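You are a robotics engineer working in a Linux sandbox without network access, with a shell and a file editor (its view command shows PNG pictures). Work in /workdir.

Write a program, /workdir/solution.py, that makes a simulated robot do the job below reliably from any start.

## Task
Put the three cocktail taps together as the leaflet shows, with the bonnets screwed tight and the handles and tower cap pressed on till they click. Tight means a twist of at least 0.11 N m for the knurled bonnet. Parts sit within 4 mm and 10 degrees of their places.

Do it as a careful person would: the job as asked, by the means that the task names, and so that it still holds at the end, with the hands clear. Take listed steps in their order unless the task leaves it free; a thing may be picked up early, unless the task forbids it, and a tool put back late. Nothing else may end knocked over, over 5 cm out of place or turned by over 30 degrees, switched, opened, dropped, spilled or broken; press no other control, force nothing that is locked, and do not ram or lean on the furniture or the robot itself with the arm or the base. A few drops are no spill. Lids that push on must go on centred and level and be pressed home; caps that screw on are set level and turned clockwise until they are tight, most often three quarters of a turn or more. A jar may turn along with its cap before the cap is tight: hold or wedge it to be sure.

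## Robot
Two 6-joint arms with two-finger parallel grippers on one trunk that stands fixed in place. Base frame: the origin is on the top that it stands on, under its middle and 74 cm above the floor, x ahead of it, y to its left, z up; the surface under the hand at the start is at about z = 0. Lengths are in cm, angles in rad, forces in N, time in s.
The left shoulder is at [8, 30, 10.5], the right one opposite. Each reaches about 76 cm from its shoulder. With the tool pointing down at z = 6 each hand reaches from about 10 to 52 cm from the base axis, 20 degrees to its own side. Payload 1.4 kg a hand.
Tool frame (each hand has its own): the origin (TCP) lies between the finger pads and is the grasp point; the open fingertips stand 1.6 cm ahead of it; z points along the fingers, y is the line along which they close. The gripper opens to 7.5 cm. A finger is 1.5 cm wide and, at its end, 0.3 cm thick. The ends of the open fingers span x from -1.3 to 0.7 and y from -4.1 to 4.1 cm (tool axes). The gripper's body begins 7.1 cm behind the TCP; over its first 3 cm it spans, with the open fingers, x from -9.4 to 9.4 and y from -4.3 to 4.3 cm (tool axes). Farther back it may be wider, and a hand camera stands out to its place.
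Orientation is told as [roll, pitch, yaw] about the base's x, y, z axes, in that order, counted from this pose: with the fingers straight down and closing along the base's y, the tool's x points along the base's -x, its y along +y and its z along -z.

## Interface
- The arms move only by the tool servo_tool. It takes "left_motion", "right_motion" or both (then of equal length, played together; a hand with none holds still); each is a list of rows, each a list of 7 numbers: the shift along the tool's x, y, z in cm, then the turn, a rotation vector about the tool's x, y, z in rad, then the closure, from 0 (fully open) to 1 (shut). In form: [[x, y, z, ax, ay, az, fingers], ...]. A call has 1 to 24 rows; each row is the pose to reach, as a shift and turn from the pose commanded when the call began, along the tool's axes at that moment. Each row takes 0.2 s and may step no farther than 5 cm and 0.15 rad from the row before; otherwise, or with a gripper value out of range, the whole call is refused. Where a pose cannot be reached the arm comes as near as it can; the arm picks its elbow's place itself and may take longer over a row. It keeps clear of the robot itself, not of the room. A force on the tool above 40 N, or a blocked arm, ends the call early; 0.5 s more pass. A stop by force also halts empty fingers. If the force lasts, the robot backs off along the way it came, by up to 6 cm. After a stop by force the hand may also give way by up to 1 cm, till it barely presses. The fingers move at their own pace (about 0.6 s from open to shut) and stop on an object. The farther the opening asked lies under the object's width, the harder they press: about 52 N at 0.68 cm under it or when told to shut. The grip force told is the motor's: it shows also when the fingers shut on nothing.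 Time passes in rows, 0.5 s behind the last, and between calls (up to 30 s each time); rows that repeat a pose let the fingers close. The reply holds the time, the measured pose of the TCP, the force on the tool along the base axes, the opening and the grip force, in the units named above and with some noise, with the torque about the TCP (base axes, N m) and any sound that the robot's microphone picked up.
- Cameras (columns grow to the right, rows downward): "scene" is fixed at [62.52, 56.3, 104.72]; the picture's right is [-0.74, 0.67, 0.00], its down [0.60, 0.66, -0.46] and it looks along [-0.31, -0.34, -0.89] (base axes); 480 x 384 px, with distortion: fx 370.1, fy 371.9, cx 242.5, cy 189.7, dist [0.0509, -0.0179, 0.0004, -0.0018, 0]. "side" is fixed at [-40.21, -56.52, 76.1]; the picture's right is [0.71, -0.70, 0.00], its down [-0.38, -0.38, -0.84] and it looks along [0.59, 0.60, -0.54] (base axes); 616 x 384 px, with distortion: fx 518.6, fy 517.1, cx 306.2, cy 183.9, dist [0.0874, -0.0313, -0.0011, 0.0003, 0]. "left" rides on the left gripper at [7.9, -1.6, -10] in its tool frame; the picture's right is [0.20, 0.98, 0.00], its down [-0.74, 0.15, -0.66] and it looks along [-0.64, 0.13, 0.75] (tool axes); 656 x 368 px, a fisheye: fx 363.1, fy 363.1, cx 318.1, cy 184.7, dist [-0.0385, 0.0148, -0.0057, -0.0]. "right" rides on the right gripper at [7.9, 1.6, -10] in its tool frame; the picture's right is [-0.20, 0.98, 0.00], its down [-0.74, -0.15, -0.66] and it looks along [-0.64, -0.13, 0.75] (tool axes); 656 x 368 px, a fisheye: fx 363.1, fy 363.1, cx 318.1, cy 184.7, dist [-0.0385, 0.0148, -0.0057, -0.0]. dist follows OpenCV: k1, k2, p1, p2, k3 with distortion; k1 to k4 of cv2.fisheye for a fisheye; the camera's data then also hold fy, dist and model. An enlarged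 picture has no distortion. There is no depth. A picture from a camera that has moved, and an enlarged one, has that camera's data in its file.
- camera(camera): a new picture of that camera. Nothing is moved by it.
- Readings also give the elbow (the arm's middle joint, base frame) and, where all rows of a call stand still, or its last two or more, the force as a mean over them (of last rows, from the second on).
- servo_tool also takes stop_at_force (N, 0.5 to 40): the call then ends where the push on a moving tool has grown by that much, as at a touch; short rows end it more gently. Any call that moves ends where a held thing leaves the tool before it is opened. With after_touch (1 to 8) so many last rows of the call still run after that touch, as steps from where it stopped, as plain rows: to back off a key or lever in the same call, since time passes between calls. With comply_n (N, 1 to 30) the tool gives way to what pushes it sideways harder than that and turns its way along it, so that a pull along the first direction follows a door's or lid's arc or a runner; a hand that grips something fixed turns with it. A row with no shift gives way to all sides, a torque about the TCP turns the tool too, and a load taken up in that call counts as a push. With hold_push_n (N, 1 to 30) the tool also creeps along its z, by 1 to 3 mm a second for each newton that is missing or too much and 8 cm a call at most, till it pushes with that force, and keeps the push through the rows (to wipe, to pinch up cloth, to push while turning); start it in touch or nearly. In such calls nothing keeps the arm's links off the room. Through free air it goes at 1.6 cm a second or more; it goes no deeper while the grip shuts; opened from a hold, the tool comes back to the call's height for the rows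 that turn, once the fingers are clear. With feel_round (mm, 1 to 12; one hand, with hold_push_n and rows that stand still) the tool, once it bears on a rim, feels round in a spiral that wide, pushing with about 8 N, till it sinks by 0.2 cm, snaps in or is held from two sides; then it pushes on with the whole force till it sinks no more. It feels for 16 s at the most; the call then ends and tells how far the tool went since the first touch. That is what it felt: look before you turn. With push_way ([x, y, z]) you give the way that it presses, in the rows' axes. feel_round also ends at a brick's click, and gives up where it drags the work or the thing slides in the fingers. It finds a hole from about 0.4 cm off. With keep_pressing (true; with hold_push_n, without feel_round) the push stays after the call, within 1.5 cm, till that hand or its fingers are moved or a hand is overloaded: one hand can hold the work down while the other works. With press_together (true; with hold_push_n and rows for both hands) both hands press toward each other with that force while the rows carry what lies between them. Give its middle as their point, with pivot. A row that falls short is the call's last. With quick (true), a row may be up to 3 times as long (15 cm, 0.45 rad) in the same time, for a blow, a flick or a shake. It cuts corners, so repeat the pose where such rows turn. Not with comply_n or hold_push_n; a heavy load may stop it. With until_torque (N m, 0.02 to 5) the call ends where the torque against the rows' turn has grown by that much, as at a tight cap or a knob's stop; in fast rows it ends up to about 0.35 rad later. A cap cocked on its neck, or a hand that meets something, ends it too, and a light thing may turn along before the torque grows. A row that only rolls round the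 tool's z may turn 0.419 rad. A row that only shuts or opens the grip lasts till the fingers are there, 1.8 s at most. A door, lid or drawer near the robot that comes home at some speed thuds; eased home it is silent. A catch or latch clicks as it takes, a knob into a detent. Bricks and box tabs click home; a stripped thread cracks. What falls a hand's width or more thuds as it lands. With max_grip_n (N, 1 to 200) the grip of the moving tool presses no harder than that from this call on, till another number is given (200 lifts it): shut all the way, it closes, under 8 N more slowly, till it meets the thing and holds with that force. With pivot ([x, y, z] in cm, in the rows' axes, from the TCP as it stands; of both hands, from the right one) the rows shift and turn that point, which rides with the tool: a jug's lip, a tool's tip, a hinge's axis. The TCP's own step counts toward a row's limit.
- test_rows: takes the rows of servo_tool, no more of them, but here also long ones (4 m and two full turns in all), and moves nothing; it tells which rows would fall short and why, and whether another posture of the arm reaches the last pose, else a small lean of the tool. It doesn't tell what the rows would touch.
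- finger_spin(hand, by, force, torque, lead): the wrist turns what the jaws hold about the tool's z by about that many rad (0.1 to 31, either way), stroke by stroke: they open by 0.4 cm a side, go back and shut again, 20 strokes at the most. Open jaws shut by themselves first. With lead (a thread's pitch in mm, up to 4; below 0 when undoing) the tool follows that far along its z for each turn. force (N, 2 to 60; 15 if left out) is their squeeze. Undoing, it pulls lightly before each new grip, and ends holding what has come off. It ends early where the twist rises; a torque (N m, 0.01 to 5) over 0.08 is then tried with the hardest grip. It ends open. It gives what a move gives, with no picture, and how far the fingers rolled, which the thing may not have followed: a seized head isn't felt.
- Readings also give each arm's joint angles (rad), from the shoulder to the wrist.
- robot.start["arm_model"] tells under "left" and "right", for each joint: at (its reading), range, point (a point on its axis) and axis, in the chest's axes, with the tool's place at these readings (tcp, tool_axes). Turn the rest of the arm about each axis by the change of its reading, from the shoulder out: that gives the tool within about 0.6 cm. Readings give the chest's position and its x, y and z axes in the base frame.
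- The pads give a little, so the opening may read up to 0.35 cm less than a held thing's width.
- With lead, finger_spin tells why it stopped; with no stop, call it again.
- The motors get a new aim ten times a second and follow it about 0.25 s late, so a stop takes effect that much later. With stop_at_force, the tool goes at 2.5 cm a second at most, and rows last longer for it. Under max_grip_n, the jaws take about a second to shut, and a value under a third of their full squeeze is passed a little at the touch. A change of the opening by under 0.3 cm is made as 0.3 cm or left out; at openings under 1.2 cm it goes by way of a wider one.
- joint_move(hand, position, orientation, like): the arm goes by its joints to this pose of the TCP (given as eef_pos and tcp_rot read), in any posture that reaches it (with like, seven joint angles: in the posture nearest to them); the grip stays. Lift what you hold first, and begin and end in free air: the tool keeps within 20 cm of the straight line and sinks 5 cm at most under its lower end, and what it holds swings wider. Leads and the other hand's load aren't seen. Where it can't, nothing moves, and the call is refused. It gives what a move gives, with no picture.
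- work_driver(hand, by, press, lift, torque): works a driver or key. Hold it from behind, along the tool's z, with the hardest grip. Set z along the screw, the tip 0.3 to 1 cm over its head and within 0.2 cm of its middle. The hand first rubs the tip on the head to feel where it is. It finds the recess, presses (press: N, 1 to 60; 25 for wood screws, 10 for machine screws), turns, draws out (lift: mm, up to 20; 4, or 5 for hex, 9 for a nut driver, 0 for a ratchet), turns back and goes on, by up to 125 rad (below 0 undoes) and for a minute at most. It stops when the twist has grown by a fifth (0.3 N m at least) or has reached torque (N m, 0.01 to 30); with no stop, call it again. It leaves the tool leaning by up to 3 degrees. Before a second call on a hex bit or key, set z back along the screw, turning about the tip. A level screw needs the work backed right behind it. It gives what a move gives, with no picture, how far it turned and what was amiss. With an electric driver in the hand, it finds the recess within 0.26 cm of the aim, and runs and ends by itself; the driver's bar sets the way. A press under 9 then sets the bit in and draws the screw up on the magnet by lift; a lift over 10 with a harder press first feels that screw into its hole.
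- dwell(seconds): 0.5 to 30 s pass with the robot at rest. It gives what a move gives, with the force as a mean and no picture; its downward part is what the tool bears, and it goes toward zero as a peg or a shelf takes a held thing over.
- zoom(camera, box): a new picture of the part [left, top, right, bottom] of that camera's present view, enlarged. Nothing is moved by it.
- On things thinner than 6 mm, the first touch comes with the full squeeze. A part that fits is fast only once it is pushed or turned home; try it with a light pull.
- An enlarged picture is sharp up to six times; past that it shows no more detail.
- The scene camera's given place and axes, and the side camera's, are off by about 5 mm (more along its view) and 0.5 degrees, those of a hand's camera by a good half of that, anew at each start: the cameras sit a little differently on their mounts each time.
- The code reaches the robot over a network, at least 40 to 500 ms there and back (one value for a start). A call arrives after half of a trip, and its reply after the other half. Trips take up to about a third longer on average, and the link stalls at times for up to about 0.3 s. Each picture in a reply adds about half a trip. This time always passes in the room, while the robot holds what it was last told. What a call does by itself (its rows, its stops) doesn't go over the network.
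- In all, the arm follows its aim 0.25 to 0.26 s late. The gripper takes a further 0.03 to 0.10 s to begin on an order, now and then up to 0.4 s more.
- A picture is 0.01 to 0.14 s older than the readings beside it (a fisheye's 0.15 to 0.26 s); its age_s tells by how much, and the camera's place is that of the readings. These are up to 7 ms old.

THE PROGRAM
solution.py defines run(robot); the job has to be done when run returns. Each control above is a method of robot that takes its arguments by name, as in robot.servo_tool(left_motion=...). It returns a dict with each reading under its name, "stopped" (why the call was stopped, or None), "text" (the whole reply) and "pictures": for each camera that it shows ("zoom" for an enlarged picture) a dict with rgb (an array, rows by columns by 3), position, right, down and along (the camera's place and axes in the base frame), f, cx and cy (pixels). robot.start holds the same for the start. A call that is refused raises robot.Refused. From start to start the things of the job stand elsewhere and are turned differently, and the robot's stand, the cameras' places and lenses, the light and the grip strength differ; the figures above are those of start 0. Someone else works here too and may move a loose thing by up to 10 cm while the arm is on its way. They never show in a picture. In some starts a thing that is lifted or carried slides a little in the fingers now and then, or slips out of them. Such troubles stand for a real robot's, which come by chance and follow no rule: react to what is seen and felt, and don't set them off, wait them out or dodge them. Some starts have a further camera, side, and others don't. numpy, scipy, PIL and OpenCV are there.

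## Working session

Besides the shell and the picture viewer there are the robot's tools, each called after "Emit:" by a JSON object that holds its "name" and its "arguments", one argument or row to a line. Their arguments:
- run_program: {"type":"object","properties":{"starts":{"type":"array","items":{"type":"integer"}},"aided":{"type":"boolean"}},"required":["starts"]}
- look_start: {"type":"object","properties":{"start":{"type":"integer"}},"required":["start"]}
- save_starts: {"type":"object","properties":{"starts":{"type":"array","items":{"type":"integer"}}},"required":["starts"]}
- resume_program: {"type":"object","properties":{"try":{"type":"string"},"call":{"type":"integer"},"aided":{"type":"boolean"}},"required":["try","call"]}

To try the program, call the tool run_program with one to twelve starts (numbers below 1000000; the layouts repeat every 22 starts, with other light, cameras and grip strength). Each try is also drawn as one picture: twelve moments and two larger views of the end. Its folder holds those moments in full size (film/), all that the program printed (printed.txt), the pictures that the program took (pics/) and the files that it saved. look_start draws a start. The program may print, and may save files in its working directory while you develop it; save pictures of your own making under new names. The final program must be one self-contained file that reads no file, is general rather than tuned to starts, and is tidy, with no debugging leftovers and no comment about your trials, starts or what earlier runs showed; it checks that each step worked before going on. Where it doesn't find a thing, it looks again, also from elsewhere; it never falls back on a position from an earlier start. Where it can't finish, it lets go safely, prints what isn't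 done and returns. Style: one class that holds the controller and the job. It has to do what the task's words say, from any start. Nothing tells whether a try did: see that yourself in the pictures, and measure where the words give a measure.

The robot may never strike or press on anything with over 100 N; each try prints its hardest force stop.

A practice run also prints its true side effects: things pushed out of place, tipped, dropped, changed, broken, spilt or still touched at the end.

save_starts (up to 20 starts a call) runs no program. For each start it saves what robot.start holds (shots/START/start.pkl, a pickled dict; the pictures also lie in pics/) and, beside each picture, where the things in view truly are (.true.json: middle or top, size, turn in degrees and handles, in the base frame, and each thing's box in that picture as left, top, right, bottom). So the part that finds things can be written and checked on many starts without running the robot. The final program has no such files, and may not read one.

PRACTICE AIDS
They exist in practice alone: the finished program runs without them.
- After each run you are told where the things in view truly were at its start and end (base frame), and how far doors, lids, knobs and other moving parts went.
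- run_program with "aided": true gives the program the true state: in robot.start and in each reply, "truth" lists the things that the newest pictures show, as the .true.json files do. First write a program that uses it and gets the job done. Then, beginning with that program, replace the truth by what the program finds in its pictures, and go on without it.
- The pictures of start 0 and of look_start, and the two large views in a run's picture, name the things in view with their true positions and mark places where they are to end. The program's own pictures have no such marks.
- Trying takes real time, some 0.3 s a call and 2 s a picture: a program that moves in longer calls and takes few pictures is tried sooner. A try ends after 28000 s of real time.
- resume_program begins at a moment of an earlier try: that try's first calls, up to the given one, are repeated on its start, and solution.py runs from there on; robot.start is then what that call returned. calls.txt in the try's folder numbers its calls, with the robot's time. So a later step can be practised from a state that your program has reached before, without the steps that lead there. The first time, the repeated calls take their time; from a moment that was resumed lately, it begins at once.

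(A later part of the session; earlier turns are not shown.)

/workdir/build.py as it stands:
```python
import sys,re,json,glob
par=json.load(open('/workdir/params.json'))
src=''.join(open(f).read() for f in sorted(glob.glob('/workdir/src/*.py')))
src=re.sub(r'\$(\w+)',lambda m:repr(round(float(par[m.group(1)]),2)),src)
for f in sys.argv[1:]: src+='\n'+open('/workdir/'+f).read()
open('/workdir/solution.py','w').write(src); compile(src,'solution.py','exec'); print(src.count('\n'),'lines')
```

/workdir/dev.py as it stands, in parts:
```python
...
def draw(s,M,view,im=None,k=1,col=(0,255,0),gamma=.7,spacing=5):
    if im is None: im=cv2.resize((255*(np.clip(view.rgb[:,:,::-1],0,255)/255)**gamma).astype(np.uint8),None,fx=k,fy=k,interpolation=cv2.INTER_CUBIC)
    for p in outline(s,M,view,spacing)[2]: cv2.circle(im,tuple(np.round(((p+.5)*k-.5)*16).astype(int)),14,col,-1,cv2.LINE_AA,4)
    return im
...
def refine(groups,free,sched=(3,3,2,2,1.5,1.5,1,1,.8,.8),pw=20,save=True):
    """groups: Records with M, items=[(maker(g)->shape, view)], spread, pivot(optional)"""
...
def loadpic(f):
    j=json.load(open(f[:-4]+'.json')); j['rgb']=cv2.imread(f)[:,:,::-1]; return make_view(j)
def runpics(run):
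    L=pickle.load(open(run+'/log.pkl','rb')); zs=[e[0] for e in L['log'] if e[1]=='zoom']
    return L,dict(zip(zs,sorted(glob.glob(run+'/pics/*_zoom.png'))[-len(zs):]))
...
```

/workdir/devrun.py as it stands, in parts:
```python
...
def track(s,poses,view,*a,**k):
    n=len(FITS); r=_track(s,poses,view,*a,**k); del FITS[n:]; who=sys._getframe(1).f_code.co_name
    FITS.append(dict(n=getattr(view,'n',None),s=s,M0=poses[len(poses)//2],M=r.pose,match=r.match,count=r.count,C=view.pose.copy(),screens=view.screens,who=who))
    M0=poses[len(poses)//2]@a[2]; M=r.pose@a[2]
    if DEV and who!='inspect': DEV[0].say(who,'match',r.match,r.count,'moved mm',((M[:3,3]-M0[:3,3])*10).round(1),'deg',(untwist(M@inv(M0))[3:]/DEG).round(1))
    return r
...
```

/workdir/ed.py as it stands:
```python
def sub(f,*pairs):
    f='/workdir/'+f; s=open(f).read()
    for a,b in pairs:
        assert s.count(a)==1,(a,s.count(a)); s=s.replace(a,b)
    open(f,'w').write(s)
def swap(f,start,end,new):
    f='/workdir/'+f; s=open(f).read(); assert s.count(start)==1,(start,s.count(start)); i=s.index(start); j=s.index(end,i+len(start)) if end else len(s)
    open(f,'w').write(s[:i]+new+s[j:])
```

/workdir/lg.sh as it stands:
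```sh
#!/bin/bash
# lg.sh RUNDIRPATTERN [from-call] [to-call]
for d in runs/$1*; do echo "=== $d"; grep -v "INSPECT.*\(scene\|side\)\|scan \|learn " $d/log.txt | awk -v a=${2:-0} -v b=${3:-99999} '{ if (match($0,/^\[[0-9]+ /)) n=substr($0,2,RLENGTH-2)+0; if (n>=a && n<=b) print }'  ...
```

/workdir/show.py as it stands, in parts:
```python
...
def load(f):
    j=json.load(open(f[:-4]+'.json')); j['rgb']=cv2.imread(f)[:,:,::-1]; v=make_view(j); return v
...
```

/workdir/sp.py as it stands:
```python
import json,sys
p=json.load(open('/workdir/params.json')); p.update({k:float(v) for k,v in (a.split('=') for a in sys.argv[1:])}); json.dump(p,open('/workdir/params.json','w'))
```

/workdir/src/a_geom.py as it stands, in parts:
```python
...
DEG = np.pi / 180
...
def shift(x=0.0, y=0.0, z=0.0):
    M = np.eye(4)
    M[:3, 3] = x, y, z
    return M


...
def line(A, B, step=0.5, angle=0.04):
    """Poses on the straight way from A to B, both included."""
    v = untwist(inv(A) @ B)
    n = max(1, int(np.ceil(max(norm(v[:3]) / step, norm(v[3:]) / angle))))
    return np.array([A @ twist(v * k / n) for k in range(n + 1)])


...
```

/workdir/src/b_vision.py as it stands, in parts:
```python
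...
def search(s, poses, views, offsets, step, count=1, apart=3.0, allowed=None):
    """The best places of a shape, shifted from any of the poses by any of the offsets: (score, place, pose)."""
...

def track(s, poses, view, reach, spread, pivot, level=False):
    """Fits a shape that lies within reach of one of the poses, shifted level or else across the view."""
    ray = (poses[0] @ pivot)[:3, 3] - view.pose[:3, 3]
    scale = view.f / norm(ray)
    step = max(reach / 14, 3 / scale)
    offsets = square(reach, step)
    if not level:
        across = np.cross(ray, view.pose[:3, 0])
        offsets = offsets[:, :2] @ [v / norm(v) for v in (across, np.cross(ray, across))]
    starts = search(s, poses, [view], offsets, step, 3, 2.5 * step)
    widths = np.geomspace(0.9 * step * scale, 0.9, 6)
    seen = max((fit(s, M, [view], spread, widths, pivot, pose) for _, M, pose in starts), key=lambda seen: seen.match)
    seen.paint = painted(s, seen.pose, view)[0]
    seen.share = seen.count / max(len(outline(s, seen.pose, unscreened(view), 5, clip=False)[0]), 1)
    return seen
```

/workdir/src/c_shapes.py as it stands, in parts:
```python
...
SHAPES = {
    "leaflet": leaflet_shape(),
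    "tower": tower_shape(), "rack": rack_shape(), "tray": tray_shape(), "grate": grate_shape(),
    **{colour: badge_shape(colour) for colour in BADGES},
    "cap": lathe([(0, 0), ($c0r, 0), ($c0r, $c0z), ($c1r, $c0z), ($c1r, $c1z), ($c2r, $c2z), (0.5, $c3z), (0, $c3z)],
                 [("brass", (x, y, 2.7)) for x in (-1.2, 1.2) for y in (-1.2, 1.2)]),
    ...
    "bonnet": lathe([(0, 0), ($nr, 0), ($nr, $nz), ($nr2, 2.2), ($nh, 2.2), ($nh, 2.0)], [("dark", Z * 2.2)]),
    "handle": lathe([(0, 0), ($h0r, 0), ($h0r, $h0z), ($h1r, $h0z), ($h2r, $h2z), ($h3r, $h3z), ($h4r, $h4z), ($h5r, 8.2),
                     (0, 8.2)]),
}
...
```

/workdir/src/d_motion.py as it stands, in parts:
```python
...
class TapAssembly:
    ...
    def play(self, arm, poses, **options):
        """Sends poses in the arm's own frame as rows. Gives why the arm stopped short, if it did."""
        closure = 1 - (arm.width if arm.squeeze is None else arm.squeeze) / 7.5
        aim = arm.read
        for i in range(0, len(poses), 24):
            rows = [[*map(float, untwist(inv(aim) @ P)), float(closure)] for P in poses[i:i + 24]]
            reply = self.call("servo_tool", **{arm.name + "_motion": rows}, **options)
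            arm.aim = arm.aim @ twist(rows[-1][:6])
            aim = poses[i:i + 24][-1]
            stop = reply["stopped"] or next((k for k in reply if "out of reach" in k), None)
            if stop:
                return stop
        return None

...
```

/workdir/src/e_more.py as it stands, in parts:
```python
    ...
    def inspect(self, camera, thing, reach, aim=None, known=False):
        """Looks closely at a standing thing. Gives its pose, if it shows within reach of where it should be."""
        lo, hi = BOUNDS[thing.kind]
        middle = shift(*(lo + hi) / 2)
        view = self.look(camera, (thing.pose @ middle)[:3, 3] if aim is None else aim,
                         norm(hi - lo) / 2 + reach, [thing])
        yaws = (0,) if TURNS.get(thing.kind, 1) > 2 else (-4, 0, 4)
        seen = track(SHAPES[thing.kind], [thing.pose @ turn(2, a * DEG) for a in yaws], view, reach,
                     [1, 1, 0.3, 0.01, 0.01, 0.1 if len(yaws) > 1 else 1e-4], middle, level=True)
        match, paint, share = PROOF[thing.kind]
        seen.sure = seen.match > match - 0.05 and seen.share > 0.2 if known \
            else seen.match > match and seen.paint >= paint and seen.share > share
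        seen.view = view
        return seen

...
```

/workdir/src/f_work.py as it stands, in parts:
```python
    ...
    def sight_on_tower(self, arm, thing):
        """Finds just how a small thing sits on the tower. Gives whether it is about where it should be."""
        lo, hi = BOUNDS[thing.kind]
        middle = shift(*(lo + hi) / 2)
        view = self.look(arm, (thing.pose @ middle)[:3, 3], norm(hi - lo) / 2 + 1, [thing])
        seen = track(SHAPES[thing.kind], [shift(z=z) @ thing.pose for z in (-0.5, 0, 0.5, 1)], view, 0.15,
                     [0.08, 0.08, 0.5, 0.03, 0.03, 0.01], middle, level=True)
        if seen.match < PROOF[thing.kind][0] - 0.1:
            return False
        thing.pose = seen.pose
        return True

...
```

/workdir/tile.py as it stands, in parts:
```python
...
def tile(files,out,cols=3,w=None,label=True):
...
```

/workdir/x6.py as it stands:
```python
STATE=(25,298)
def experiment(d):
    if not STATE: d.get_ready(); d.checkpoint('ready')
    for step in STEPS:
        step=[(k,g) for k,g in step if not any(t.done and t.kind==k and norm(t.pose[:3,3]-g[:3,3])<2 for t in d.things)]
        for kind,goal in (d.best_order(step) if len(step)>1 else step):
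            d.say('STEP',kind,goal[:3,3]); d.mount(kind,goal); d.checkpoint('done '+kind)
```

View /workdir/view/a.png

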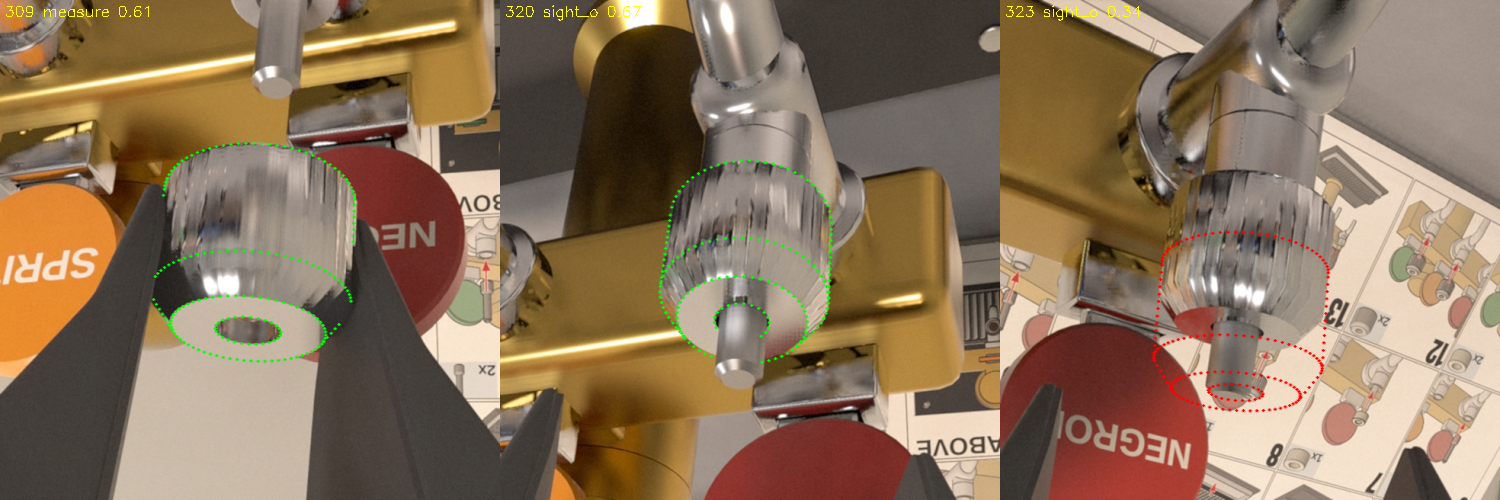

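```bash
cd /workdir; cat > e1.py <<'E'
from ed import sub, swap
sub('src/b_vision.py',
 ('''    starts = search(s, poses, [view], offsets, step, 3, 2.5 * step)
''','''    starts = search(s, poses, [view], offsets, step, 3, 2.5 * step) + [(0, pose, pose) for pose in poses[:4]]
'''),
 ('''def track(s, poses, view, reach, spread, pivot, level=False):
    """Fits a shape that lies within reach of one of the poses, shifted level or else across the view."""''',
 '''def track(s, poses, view, reach, spread, pivot, level=False):
    """Fits a shape that lies within reach of one of the poses, the likeliest first, shifted level or across the view."""'''))
sub('src/f_work.py',('for z in (-0.5, 0, 0.5, 1)]','for z in (0, -0.5, 0.5, 1)]'))
sub('src/e_more.py',('else (-4, 0, 4)','else (0, -4, 4)'))
sub('devrun.py',('M0=poses[len(poses)//2],M=r.pose','M0=poses[0],M=r.pose'),('M0=poses[len(poses)//2]@a[2]','M0=poses[0]@a[2]'))
E
python3 e1.py; python3 build.py devrun.py x6.py
```

```text
1715 lines
```

Emit:
{"name": "resume_program", "arguments": {
  "try": "025_start0",
  "call": 298,
  "aided": true
}}

```text
start 0: the program ran to its end; ended at 731 s after 75 calls; force stops 0; side effects: taps bonnet1 is still touched; picture: runs/027_start0/film.png
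truly, at the start (base frame, cm): drip tray middle [20.8, 38.8, 1.1], turned -96.0 degrees; drip grate middle [36.8, 38.4, 1.6], turned -93.0 degrees; negroni badge middle [45.1, -16.4, 4.7], turned -86.0 degrees; valve lever middle [39.4, -9.7, 2.8], turned -86.0 degrees; nylon bush middle [10.6, 6.1, 0.5], turned -78.0 degrees; spritz badge middle [45.5, -23.3, 4.7], turned -86.0 degrees; valve lever middle [39.9, -16.7, 2.8], turned -86.0 degrees; nylon bush middle [11.7, -4.3, 0.5], turned -94.0 degrees; mojito badge middle [44.6, -9.4, 4.7], turned -86.0 degrees; valve lever middle [40.4, -23.7, 2.8], turned -86.0 degrees; nylon bush middle [13.5, -18.1, 0.5], turned -116.0 degrees; tower cap middle [47.0, 30.5, 1.5], turned -90.0 degrees; knurled bonnet middle [30.3, -15.0, 1.1], turned -70.0 degrees; tap handle middle [49.8, -9.0, 5.5], turned -86.0 degrees; knurled bonnet middle [15.4, -22.5, 1.1], turned -93.0 degrees; tap handle middle [50.3, -16.0, 5.5], turned -86.0 degrees
truly, at the end (base frame, cm): drip tray middle [27.4, 10.4, 1.7], turned 90.0 degrees; drip grate middle [27.5, 10.5, 2.6], turned -89.0 degrees; negroni badge middle [34.5, 18.3, 21.9], turned -91.0 degrees; valve lever middle [29.3, 18.3, 20.1], turned -98.0 degrees; nylon bush middle [10.6, 6.1, 0.5], turned -78.0 degrees; spritz badge middle [34.5, 10.5, 21.9], turned -90.0 degrees; valve lever middle [39.9, -16.7, 2.8], turned -86.0 degrees; nylon bush middle [29.3, 18.3, 19.9], turned -35.0 degrees; mojito badge middle [34.6, 2.7, 21.9], turned -91.0 degrees; valve lever middle [40.3, -23.7, 2.8], turned -86.0 degrees; nylon bush middle [13.5, -18.1, 0.5], turned -116.0 degrees; tower cap middle [39.3, 10.5, 20.5], turned -120.0 degrees; knurled bonnet middle [29.3, 18.3, 19.7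], turned -40.0 degrees; tap handle middle [49.8, -9.0, 5.5], turned -86.0 degrees; knurled bonnet middle [15.4, -22.5, 1.1], turned -93.0 degrees; tap handle middle [50.3, -16.0, 5.5], turned -86.0 degrees
olution.py", line 855, in play
    reply = self.call("servo_tool", **{arm.name + "_motion": rows}, **options)
  File "solution.py", line 1631, in call
    r=super().call(name,**kw)
  File "solution.py", line 841, in call
    reply = getattr(self.robot, name)(**arguments)
  File "solution.py", line 1603, in f
    r=getattr(s.r,name)(**kw); s.n+=1
           ~~~~~~~~~~~~^^
Refused: row 2 steps farther than a row can; nothing moved

calls 372 real 199
```

```bash
cd /workdir; W=190 ./lg.sh 027_start0 309 | head -50
```

```text
=== runs/027_start0
[310 571s] measure_grip match 0.58 346 moved mm [-0.8 1.2 1.7] deg [-0. -0.2 0. ]
[310 571s] held true [29.0, 18.4, 26.3] [25.2, 27.4] -41.0 0
[312 573s] sight_place match 0.79 816 moved mm [0.4 0.7 -0.7] deg [0.1 -0.2 0.2]
[315 578s] approach off mm [0.4 -0. 0.1] deg [0.1 0.1 0. ] F [-1.2, 0.7, -1.5] T [-0.03, 0.01, -0.01] w 2.76 36.0
[316 582s] > {'stop_at_force': 8} ["stopped in row 16 (left hand): the force on the tool changed by as much as was asked; the commanded pose now lies on the row's line, as far along as the t
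[316 582s] low off mm [1.8 -0.3 4.7] deg [0. -0.2 0.2] F [-2.3, -0.2, -2.2] T [0.0, -0.02, 0.0] w 2.76 36.2
[316 582s] [-10.18 7.89 21.14] true [29.3, 18.3, 20.4] [19.3, 21.6] -40.0 1
[316 582s] release off mm [1.8 -0.3 1.7] deg [0. -0.2 0.2] F [-2.3, -0.2, -2.2] T [0.0, -0.02, 0.0] w 2.76 36.2
[316 582s] true [29.3, 18.3, 20.4] [19.3, 21.6] -40.0 1
[319 585s] sight_place match 0.79 820 moved mm [0.3 0.2 0.3] deg [-0. 0.1 -0. ]
[320 585s] sight_on_tower match 0.69 318 moved mm [1.1 -0.4 -0.5] deg [-0.6 -1.7 0. ]
[320 585s] SEEN bonnet True [-9.88 7.75 19.05] [-0.2 -1.8 -30. ] tilt 1.82 true [29.3, 18.3, 20.2] [19.1, 21.3] -40.0 0
[322 590s] sight_place match 0.79 350 moved mm [-0.7 -0.6 0. ] deg [0.2 -0. 0.1]
[323 590s] sight_on_tower match 0.61 300 moved mm [1.6 1. -0.7] deg [0.2 -0.1 0. ]
[323 590s] SEEN bonnet True [-9.87 7.9 19.03] [0.2 -0.1 0. ] tilt 0.21 true [29.3, 18.3, 20.2] [19.1, 21.3] -40.0 0
[325 595s] approach off mm [0.4 0.5 -0.7] deg [-0.1 -0.3 0.3] F [-1.6, -2.4, 1.9] T [0.03, -0.01, 0.02] w 5.06 0.0
[327 601s] stroke 14 (np.int64(13), False) [-0.02, -0.25, 0.06] true [29.3, 18.3, 20.1] [19.0, 21.2] -137.0 0
[331 612s] stroke 14 (np.int64(13), False) [-0.05, -0.15, 0.03] true [29.3, 18.3, 20.1] [19.0, 21.2] 125.0 0
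[335 625s] stroke 14 (np.int64(13), False) [-0.04, -0.14, -0.02] true [29.3, 18.3, 20.0] [18.9, 21.1] 30.0 0
[339 637s] stroke 14 (np.int64(13), False) [-0.06, -0.14, 0.02] true [29.3, 18.3, 20.0] [18.9, 21.1] -66.0 0
[343 649s] stroke 14 (np.int64(13), False) [-0.06, -0.22, 0.05] true [29.3, 18.3, 20.0] [18.8, 21.1] -162.0 0
[347 660s] stroke 14 (np.int64(13), False) [-0.1, -0.25, 0.01] true [29.3, 18.3, 19.9] [18.8, 21.0] 101.0 0
[351 672s] stroke 14 (np.int64(13), False) [-0.04, -0.14, 0.01] true [29.3, 18.3, 19.9] [18.8, 21.0] 4.0 0
[355 684s] stroke 14 (np.int64(13), False) [-0.07, -0.18, 0.02] true [29.3, 18.3, 19.8] [18.7, 20.9] -92.0 0
[359 696s] stroke 14 (np.int64(13), False) [0.0, -0.05, 0.06] true [29.3, 18.3, 19.8] [18.7, 20.9] 173.0 0
[363 708s] stroke 14 (np.int64(13), False) [-0.08, -0.12, 0.02] true [29.3, 18.3, 19.8] [18.6, 20.9] 76.0 0
[367 719s] stroke 14 (np.int64(13), False) [0.01, -0.2, 0.16] true [29.3, 18.3, 19.7] [18.6, 20.8] -22.0 0
[371 729s] > {'hold_push_n': 3, 'until_torque': 0.15} ['stopped in row 4 (left hand): the torque grew by the amount asked; the commanded pose is now the measured one']
[372 731s] stroke 14 (np.int64(2), np.True_) [0.17, 0.01, 0.35] true [29.3, 18.3, 19.7] [18.6, 20.8] -40.0 0
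[372 731s] Traceback (most recent call last):
 File "solution.py", line 1696, in run
 try: experiment(d)
 ~~~~~~~~~~^^^
 File "solution.py", line 1715, in experiment
 d.say('STEP',kind,goal[:3,3]); d.mount(kind,goal); d.checkpoint('done '+kind)
 ~~~~~~~^^^^^^^^^^^
 File "solution.py", line 1582, in mount
 self.screw(thing, goal)
 ~~~~~~~~~~^^^^^^^^^^^^^
 File "solution.py", line 1528, in screw
 self.follow(arm, poses[[*range(steps - 1, -1, -1), 0, 0]])
 ~~~~~~~~~~~^^^^^^^^^^^^^^^^^^^^^^^^^^^^^^^^^^^^^^^^^^^^^^^
 File "solution.py", line 1501, in follow
 return self.play(arm, [arm.read, *chain(self.joints_for(arm, poses))[6]], **options)
 ~~~~~~~~~^^^^^^^^^^^^^^^^^^^^^^^^^^^^^^^^^^^^^^^^^^^^^^^^^^^^^^^^^^^^^^^^^^^^
 File "solution.py", line 855, in play
 reply = self.call("servo_tool", **{arm.name + "_motion": rows}, **options)
 File "solution.py", line 1631, in call
 r=super().call(name,**kw)
```

```bash
cd /workdir; cat > e1.py <<'E'
from ed import sub, swap
sub('src/d_motion.py',
 ('''        aim = arm.read
        for i in range''','''        aim = arm.read
        poses = [P for A, B in zip([aim, *poses], poses) for P in line(A, B, 4.5, 0.145)[1:]]
        for i in range'''))
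E
python3 e1.py; python3 build.py devrun.py x6.py
```

```text
1716 lines
```

Emit:
{"name": "resume_program", "arguments": {
  "try": "025_start0",
  "call": 298,
  "aided": true
}}

```text
start 0: the program ran to its end; ended at 802 s after 119 calls; force stops 0; side effects: none; picture: runs/028_start0/film.png
truly, at the start (base frame, cm): drip tray middle [20.8, 38.8, 1.1], turned -96.0 degrees; drip grate middle [36.8, 38.4, 1.6], turned -93.0 degrees; negroni badge middle [45.1, -16.4, 4.7], turned -86.0 degrees; valve lever middle [39.4, -9.7, 2.8], turned -86.0 degrees; nylon bush middle [10.6, 6.1, 0.5], turned -78.0 degrees; spritz badge middle [45.5, -23.3, 4.7], turned -86.0 degrees; valve lever middle [39.9, -16.7, 2.8], turned -86.0 degrees; nylon bush middle [11.7, -4.3, 0.5], turned -94.0 degrees; mojito badge middle [44.6, -9.4, 4.7], turned -86.0 degrees; valve lever middle [40.4, -23.7, 2.8], turned -86.0 degrees; nylon bush middle [13.5, -18.1, 0.5], turned -116.0 degrees; tower cap middle [47.0, 30.5, 1.5], turned -90.0 degrees; knurled bonnet middle [30.3, -15.0, 1.1], turned -70.0 degrees; tap handle middle [49.8, -9.0, 5.5], turned -86.0 degrees; knurled bonnet middle [15.4, -22.5, 1.1], turned -93.0 degrees; tap handle middle [50.3, -16.0, 5.5], turned -86.0 degrees
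truly, at the end (base frame, cm): drip tray middle [27.4, 10.4, 1.7], turned 90.0 degrees; drip grate middle [27.5, 10.5, 2.6], turned -89.0 degrees; negroni badge middle [34.5, 18.3, 21.9], turned -91.0 degrees; valve lever middle [29.3, 18.4, 20.1], turned -97.0 degrees; nylon bush middle [10.6, 6.1, 0.5], turned -78.0 degrees; spritz badge middle [34.5, 10.5, 21.9], turned -90.0 degrees; valve lever middle [39.9, -16.7, 2.8], turned -86.0 degrees; nylon bush middle [29.3, 18.3, 19.9], turned -19.0 degrees; mojito badge middle [34.6, 2.7, 21.9], turned -91.0 degrees; valve lever middle [40.3, -23.7, 2.8], turned -86.0 degrees; nylon bush middle [13.5, -18.1, 0.5], turned -116.0 degrees; tower cap middle [39.3, 10.5, 20.5], turned -120.0 degrees; knurled bonnet middle [29.3, 18.3, 19.7], turned -40.0 degrees; tap handle middle [34.1, 38.3, 1.1], turned 11.0 degrees; knurled bonnet middle [15.4, -22.5, 1.1], turned -93.0 degrees; tap handle middle [50.3, -16.0, 5.5], turned -86.0 degrees
Traceback (most recent call last):
  File "solution.py", line 1697, in run
    try: experiment(d)
         ~~~~~~~~~~^^^
  File "solution.py", line 1716, in experiment
    d.say('STEP',kind,goal[:3,3]); d.mount(kind,goal); d.checkpoint('done '+kind)
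                                   ~~~~~~~^^^^^^^^^^^
  File "solution.py", line 1580, in mount
    raise Setback("the %s does not show in its place" % kind)
<run_path>.Setback: the handle does not show in its place

calls 417 real 238
```

```bash
cd /workdir; W=230 ./lg.sh 028_start0 366 | head -50
```

```text
=== runs/028_start0
[367 715s] stroke 14 (np.int64(13), False) [-0.02, -0.15, 0.13] true [29.3, 18.3, 19.7] [18.6, 20.8] -25.0 0
[371 725s] > {'hold_push_n': 3, 'until_torque': 0.15} ['stopped in row 4 (left hand): the torque grew by the amount asked; the commanded pose is now the measured one']
[372 727s] stroke 14 (np.int64(1), np.True_) [0.11, 0.05, 0.27] true [29.3, 18.3, 19.7] [18.6, 20.8] -40.0 0
[376 734s] > {'hold_push_n': 3, 'until_torque': 0.15} ['stopped in row 3 (left hand): the torque grew by the amount asked; the commanded pose is now the measured one']
[377 736s] stroke 14 (np.int64(0), np.False_) [0.09, 0.03, 0.18] true [29.3, 18.3, 19.7] [18.6, 20.8] -40.0 0
[381 742s] > {'hold_push_n': 3, 'until_torque': 0.15} ['stopped in row 3 (left hand): the torque grew by the amount asked; the commanded pose is now the measured one']
[382 744s] stroke 14 (np.int64(0), np.False_) [0.08, 0.01, 0.16] true [29.3, 18.3, 19.7] [18.6, 20.8] -40.0 0
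[386 750s] > {'hold_push_n': 3, 'until_torque': 0.15} ['stopped in row 3 (left hand): the torque grew by the amount asked; the commanded pose is now the measured one']
[387 752s] stroke 14 (np.int64(0), np.True_) [0.08, 0.05, 0.24] true [29.3, 18.3, 19.7] [18.6, 20.8] -40.0 0
[391 758s] > {'hold_push_n': 3, 'until_torque': 0.15} ['stopped in row 3 (left hand): the torque grew by the amount asked; the commanded pose is now the measured one']
[392 760s] stroke 14 (np.int64(0), np.True_) [0.12, 0.05, 0.22] true [29.3, 18.3, 19.7] [18.6, 20.8] -40.0 0
[396 765s] sight_place match 0.8 362 moved mm [0. -0.3 -0.4] deg [-0. -0. 0.1]
[397 765s] sight_on_tower match 0.62 301 moved mm [1.3 0.8 0.1] deg [-0.2 0.2 0. ]
[397 765s] SEEN bonnet True [-9.9 7.88 18.61] [-0.2 0.2 0. ] tilt 0.25 true [29.3, 18.3, 19.7] [18.6, 20.8] -40.0 0
[397 765s] checkpoint done bonnet 201
[397 765s] STEP handle [-10.03 7.8 20.9 ]
[397 765s] fetch handle right tilt 55.0 w 2.36 [0. 0. 0.]
[401 775s] INSPECT handle right sure match 0.64 paint 0.0 share 0.9 n 234 at [9.94 -20.28 1.17] 24.23
[404 781s] approach off mm [0.5 -0.2 -0.1] deg [-0. -0.1 -0. ] F [0.1, 0.1, 1.9] T [-0.02, 0.06, -0.01] w 4.6 0.1
[406 784s] lifted off mm [0. 0. 0.] deg [0. -0. 0.] F [-0.2, -0.7, -2.3] T [0.0, 0.0, 0.01] w 2.28 51.8
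[408 790s] measure_grip match 0.58 256 moved mm [-0.3 1.2 1.5] deg [-4.2 2.2 0.2]
[408 790s] held true [28.8, 18.1, 28.7] [24.6, 32.8] -41.0 1
[410 792s] sight_place match 0.66 202 moved mm [4.2 -0.3 1.4] deg [0.2 -0.1 -0.8]
[412 795s] approach off mm [0.1 -0.2 0.7] deg [0.2 0.2 0.2] F [1.5, 2.8, 1.4] T [-0.05, 0.02, 0.04] w 2.28 51.6
[413 798s] low off mm [1.9 3.7 4.2] deg [1.3 -0.6 -0.2] F [2.8, 3.7, 1.9] T [0.01, 0.01, 0.01] w 2.28 52.0
[413 798s] [-10.05 7.28 26.93] true [29.9, 18.9, 25.3] [21.1, 29.6] -42.0 6
[413 798s] release off mm [1.9 3.7 1.2] deg [1.3 -0.6 -0.2] F [2.8, 3.7, 1.9] T [0.01, 0.01, 0.01] w 2.28 52.0
[413 798s] true [29.9, 18.9, 25.3] [21.1, 29.6] -42.0 6
[414 799s] > {} ['heard: thud']
[416 801s] sight_place match 0.7 189 moved mm [-0.3 -0.8 -0.2] deg [-0.2 -0.1 0.4]
[417 801s] sight_on_tower match 0.05 231 moved mm [0.6 -0.4 -0.3] deg [-1.3 -1.9 0. ]
[417 801s] SEEN handle False [-10.03 7.8 20.9 ] [-0. 0. 70.] tilt 0.0 true [34.1, 38.3, 1.1] [-0.7, 3.0] 11.0 86
[417 801s] Traceback (most recent call last):
 File "solution.py", line 1697, in run
 try: experiment(d)
 ~~~~~~~~~~^^^
 File "solution.py", line 1716, in experiment
 d.say('STEP',kind,goal[:3,3]); d.mount(kind,goal); d.checkpoint('done '+kind)
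 ~~~~~~~^^^^^^^^^^^
 File "solution.py", line 1580, in mount
 raise Setback("the %s does not show in its place" % kind)
<run_path>.Setback: the handle does not show in its place
```

```bash
cd /workdir; python3 show.py r028_start0 c3 w600 401 408 410
```

```text
(no output)
```

View /workdir/view/a.png

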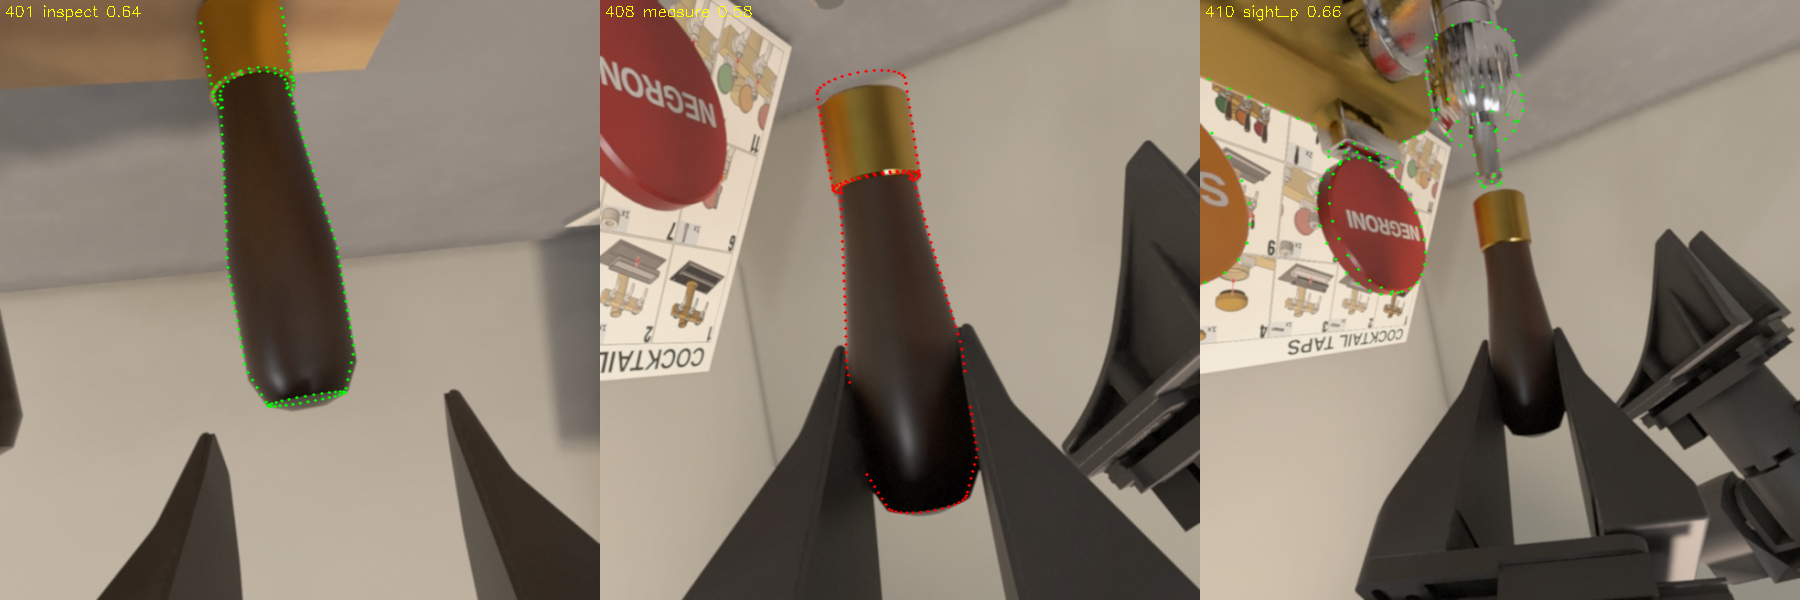

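```bash
cd /workdir; python3 - <<'E'
import json,glob
for f in glob.glob('/workdir/shots/0/pics/*scene.true.json'):
    for t in json.load(open(f))['things']:
        if any(k in t['name'] for k in ('handle','lever','bonnet','bush','cap')): print({k:v for k,v in t.items() if k not in('box',)})
E
W=200 ./lg.sh 025_start6 | tail -22 | head -8; cat > h1.py <<'E'
from dev import *
out=[]
for run in ('025_start0','025_start6','028_start0'):
    L,P=runpics('runs/'+run)
    for F in L['fits']:
        if len(F['s'].cones)==5 and F['s'].cones[-1][1][2]>8: print(run,F['n'],F['who'],F['match'])
E
python3 h1.py
```

```text
{'name': 'valve lever', 'centre': [39.4, -9.7, 2.8], 'size': [1.3, 1.3, 4.6], 'yaw': -86.0, 'tilt': 0, 'foot_top_z': [0.5, 5.1]}
{'name': 'nylon bush', 'centre': [10.6, 6.1, 0.5], 'size': [1.9, 1.9, 1.0], 'yaw': -78.0, 'tilt': 0, 'foot_top_z': [0.0, 1.0]}
{'name': 'valve lever', 'centre': [39.9, -16.7, 2.8], 'size': [1.3, 1.3, 4.6], 'yaw': -86.0, 'tilt': 0, 'foot_top_z': [0.5, 5.1]}
{'name': 'nylon bush', 'centre': [11.7, -4.3, 0.5], 'size': [1.9, 1.9, 1.0], 'yaw': -94.0, 'tilt': 0, 'foot_top_z': [0.0, 1.0]}
{'name': 'valve lever', 'centre': [40.4, -23.7, 2.8], 'size': [1.3, 1.3, 4.6], 'yaw': -86.0, 'tilt': 0, 'foot_top_z': [0.5, 5.1]}
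{'name': 'nylon bush', 'centre': [13.5, -18.1, 0.5], 'size': [1.9, 1.9, 1.0], 'yaw': -116.0, 'tilt': 0, 'foot_top_z': [0.0, 1.0]}
{'name': 'tower cap', 'centre': [47.0, 30.5, 1.5], 'size': [5.4, 5.4, 2.9], 'yaw': -90.0, 'tilt': 0, 'foot_top_z': [0.0, 2.9]}
{'name': 'knurled bonnet', 'centre': [30.3, -15.0, 1.1], 'size': [2.9, 2.9, 2.2], 'yaw': -70.0, 'tilt': 0, 'foot_top_z': [0.0, 2.2]}
{'name': 'tap handle', 'centre': [49.8, -9.0, 5.5], 'size': [2.4, 2.4, 8.2], 'yaw': -86.0, 'tilt': 0, 'foot_top_z': [1.4, 9.6]}
{'name': 'knurled bonnet', 'centre': [15.4, -22.5, 1.1], 'size': [2.9, 2.9, 2.2], 'yaw': -93.0, 'tilt': 0, 'foot_top_z': [0.0, 2.2]}
{'name': 'tap handle', 'centre': [50.3, -16.0, 5.5], 'size': [2.4, 2.4, 8.2], 'yaw': -86.0, 'tilt': 0, 'foot_top_z': [1.4, 9.6]}
[403 851s] approach off mm [0.4 -0.1 0. ] deg [-0. -0.1 -0.1] F [-1.1, -0.7, 1.6] T [-0.01, 0.02, 0.02] w 4.52 0.0
[405 855s] lifted off mm [0. 0. 0.] deg [-0. -0. -0.] F [0.4, 0.8, -1.8] T [0.0, -0.05, 0.04] w 2.31 50.3
[407 860s] measure_grip match 0.27 271 moved mm [-1.7 -0.3 -0. ] deg [-1.5 -1.8 -0.9]
[407 860s] Traceback (most recent call last):
 File "solution.py", line 1662, in run
 try: experiment(d)
 ~~~~~~~~~~^^^
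 File "solution.py", line 1680, in experiment
025_start0 402 inspect 0.6538985990875933
025_start0 409 measure_grip 0.5822237705757498
025_start0 426 sight_on_tower 0.6706804705568645
025_start6 400 inspect 0.6682176413581581
025_start6 407 measure_grip 0.26988319071518874
028_start0 401 inspect 0.6378488059447838
028_start0 408 measure_grip 0.5849806952281722
028_start0 417 sight_on_tower 0.047307464917050186
```

```bash
cd /workdir; cat > e1.py <<'E'
from ed import sub, swap
sub('src/c_shapes.py',
 ('''($h3r, $h3z), ($h4r, $h4z), ($h5r, 8.2),
                     (0, 8.2)]),''','''($h3r, $h3z), ($h4r, $h4z),
                     ($h5r, $h5z), (0.3, 8.2), (0, 8.2)]),'''))
E
python3 e1.py; python3 sp.py h0z=1.5 h2z=3.8 h3z=4.85 h4z=7.1 h5z=7.95 >/dev/null; cat > h1.py <<'E'
from dev import *
G=[]
for run,n,dz in (('025_start0',402,.25),('025_start0',409,.25),('025_start0',426,.2),('025_start6',400,.25),('025_start6',407,-1.),('028_start0',401,.25),('028_start0',408,.25)):
    L,P=runpics('runs/'+run); F=[F for F in L['fits'] if F['n']==n][-1]
    v=loadpic(P[n]); v.pose=F['C']; v.screens=F['screens']
    c=(F['M']@shift(z=5.4))[:3,3]; M=shift(*c)@shift(z=-5.4+dz) if n!=426 else shift(z=dz)@F['M']
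    r=track(SHAPES['handle'],[shift(z=z)@M for z in (0,-.3,.3)],v,.4,[.2,.2,.3,.005,.005,.001] if n not in(426,407) else [.2,.2,.3,.05,.05,.001],shift(z=5.4))
    print(run,n,r.match,r.pose[:3,3],r.pose[:2,2]/DEG)
    G.append(Record(M=r.pose,items=[(lambda g:g['SHAPES']['handle'],v)],spread=[.1,.1,.2,.005,.005,.001] if n not in(426,407) else [.1,.1,.2,.05,.05,.001],pivot=shift(z=5.4),v=v,n=n))
g=refine(G,['h0z','h0r','h1r','h2r','h3z','h3r','h4z','h4r','h5z','h5r'],pw=5)
ims=[]
for x in G:
    print(x.n,x.M[:3,3],x.M[:2,2]/DEG); k=450/max(x.v.size); ims.append(draw(g['SHAPES']['handle'],x.M,x.v,k=k,spacing=9/k))
tile(ims[:3]+ims[4:5],'view/a.png',4)
E
python3 h1.py
```

```text
025_start0 402 0.6717438852064788 [  9.849 -20.207   1.35 ] [-0.125  0.479]
025_start0 409 0.6322906120958712 [-10.073   7.572  24.749] [0.036 0.338]
025_start0 426 0.7292837994184262 [-10.124   7.693  20.962] [0.971 1.936]
025_start6 400 0.7061887774113735 [  7.332 -25.944   1.532] [-0.079 -0.104]
025_start6 407 0.6741091069745621 [-10.524   7.141  22.791] [0.798 3.591]
028_start0 401 0.6743983851491361 [  9.887 -20.306   1.421] [-0.104  0.566]
028_start0 408 0.6495135429814611 [-10.373   7.659  24.994] [-0.223  0.41 ]
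{'h0z': 1.532, 'h0r': 0.887, 'h1r': 0.745, 'h2r': 0.998, 'h3z': 4.924, 'h3r': 1.184, 'h4z': 7.394, 'h4r': 1.176, 'h5z': 7.969, 'h5r': 0.879}
[0.79 0.7  0.8  0.77 0.76 0.79 0.74]
402 [  9.87  -20.23    1.332] [-0.233  0.775]
409 [-10.016   7.596  24.734] [-0.452  0.567]
426 [-10.042   7.829  20.936] [-0.039  0.284]
400 [  7.348 -25.947   1.512] [-0.158 -0.07 ]
407 [-10.498   7.245  22.762] [0.486 2.272]
401 [  9.918 -20.313   1.402] [-0.247  0.716]
408 [-10.339   7.72   24.977] [-0.279  0.408]
```

View /workdir/view/a.png

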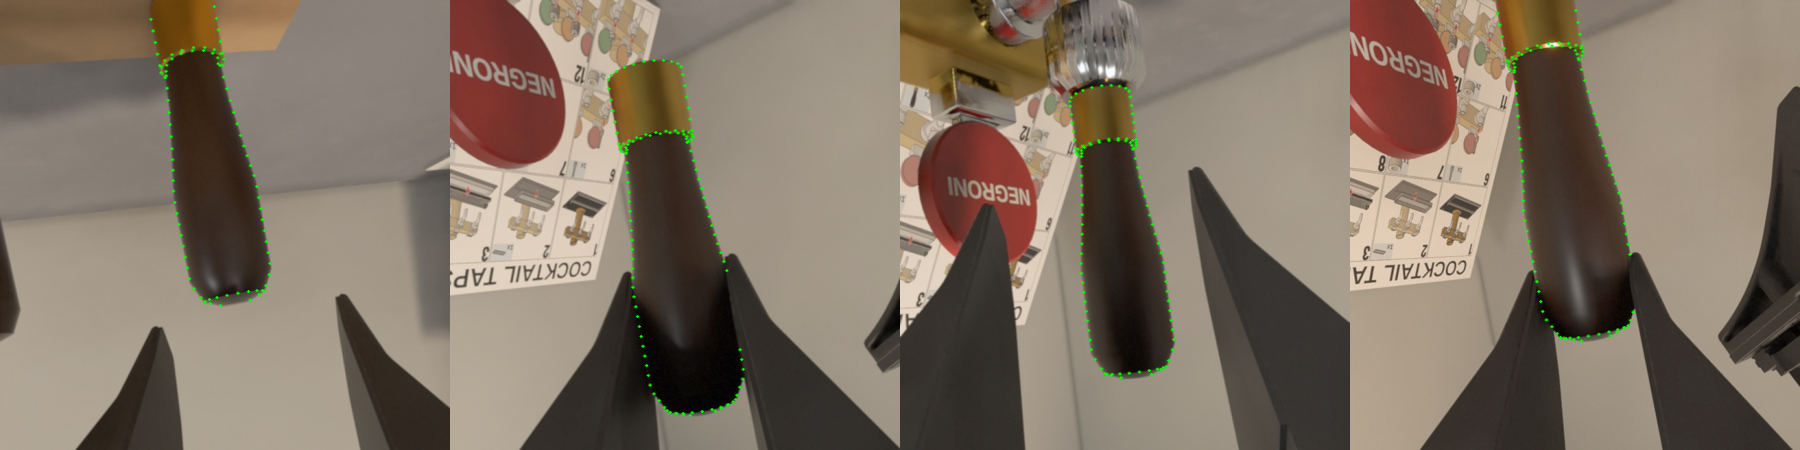

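```bash
cd /workdir; python3 - <<'E'
import pickle
L=pickle.load(open('/workdir/runs/025_start6/log.pkl','rb'))
for n,name,kw,r in L['log']:
    if 402<=n<=407 and 't' in r:
        print(n,name,r['t'],r['right_eef_pos'],r['right_width'],r['right_gripper_force'],r['right_wrist_force'],[ (t['centre'],t['tilt']) for t in r.get('truth',[]) if 'handle' in t['name']], r['stopped'])
print(L['log'][405][3]['text'])
E
```

```text
402 servo_tool 850.0 [45.9, -15.46, 8.23] 4.52 0.2 [-0.9, -0.6, 1.6] [([46.8, -15.5, 5.5], 0), ([45.7, -22.4, 5.5], 0)] None
403 servo_tool 851.3 [45.9, -15.45, 7.47] 4.52 0.0 [-1.1, -0.7, 1.6] [([46.8, -15.5, 5.5], 0), ([45.7, -22.4, 5.5], 0)] None
404 servo_tool 852.7 [45.99, -15.42, 7.51] 2.31 51.1 [-1.2, -1.0, 0.1] [([46.8, -15.4, 5.5], 1), ([45.7, -22.4, 5.5], 0)] None
405 servo_tool 854.9 [45.97, -15.44, 10.22] 2.31 50.3 [0.4, 0.8, -1.8] [([46.8, -15.4, 8.2], 1), ([45.7, -22.4, 5.5], 0)] None
406 servo_tool 860.0 [28.58, 17.09, 31.01] 2.24 50.8 [1.4, 1.5, 1.7] [([29.2, 17.8, 26.9], 2), ([45.7, -22.4, 5.5], 0)] None
t: 860.0
left_eef_pos: [24.14, 36.46, 24.34]
left_tcp_rot: [0.002, -0.586, 0.339]
left_wrist_force: [0.0, -0.3, -0.6]
left_mean force: [-0.25, -0.04, -0.08]
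left_ft_torque: [-0.03, 0.03, -0.05]
left_width: 5.13
left_gripper_force: 0.1
left_joint angles: [-0.342, -0.541, 0.0, 1.78, 1.316, 1.571, -0.002]
left_elbow: [-4.91, 26.1, 33.11]
right_eef_pos: [28.58, 17.09, 31.01]
right_tcp_rot: [0.135, -0.984, 1.079]
right_wrist_force: [1.4, 1.5, 1.7]
right_mean force: [0.54, 0.66, 0.31]
right_ft_torque: [0.02, -0.02, 0.01]
right_width: 2.24
right_gripper_force: 50.8
right_joint angles: [1.082, 0.449, 0.0, 0.796, 0.913, 1.438, 0.002]
right_elbow: [12.27, -18.1, 34.29]
right joints allow a turn about the tool's z of: [2.094, -2.094]
chest position: [0.0, -0.0, 10.51]
chest axes: [[1.0, 0.0, 0.0], [0.0, 1.0, 0.0], [0.0, 0.0, 1.0]]
```

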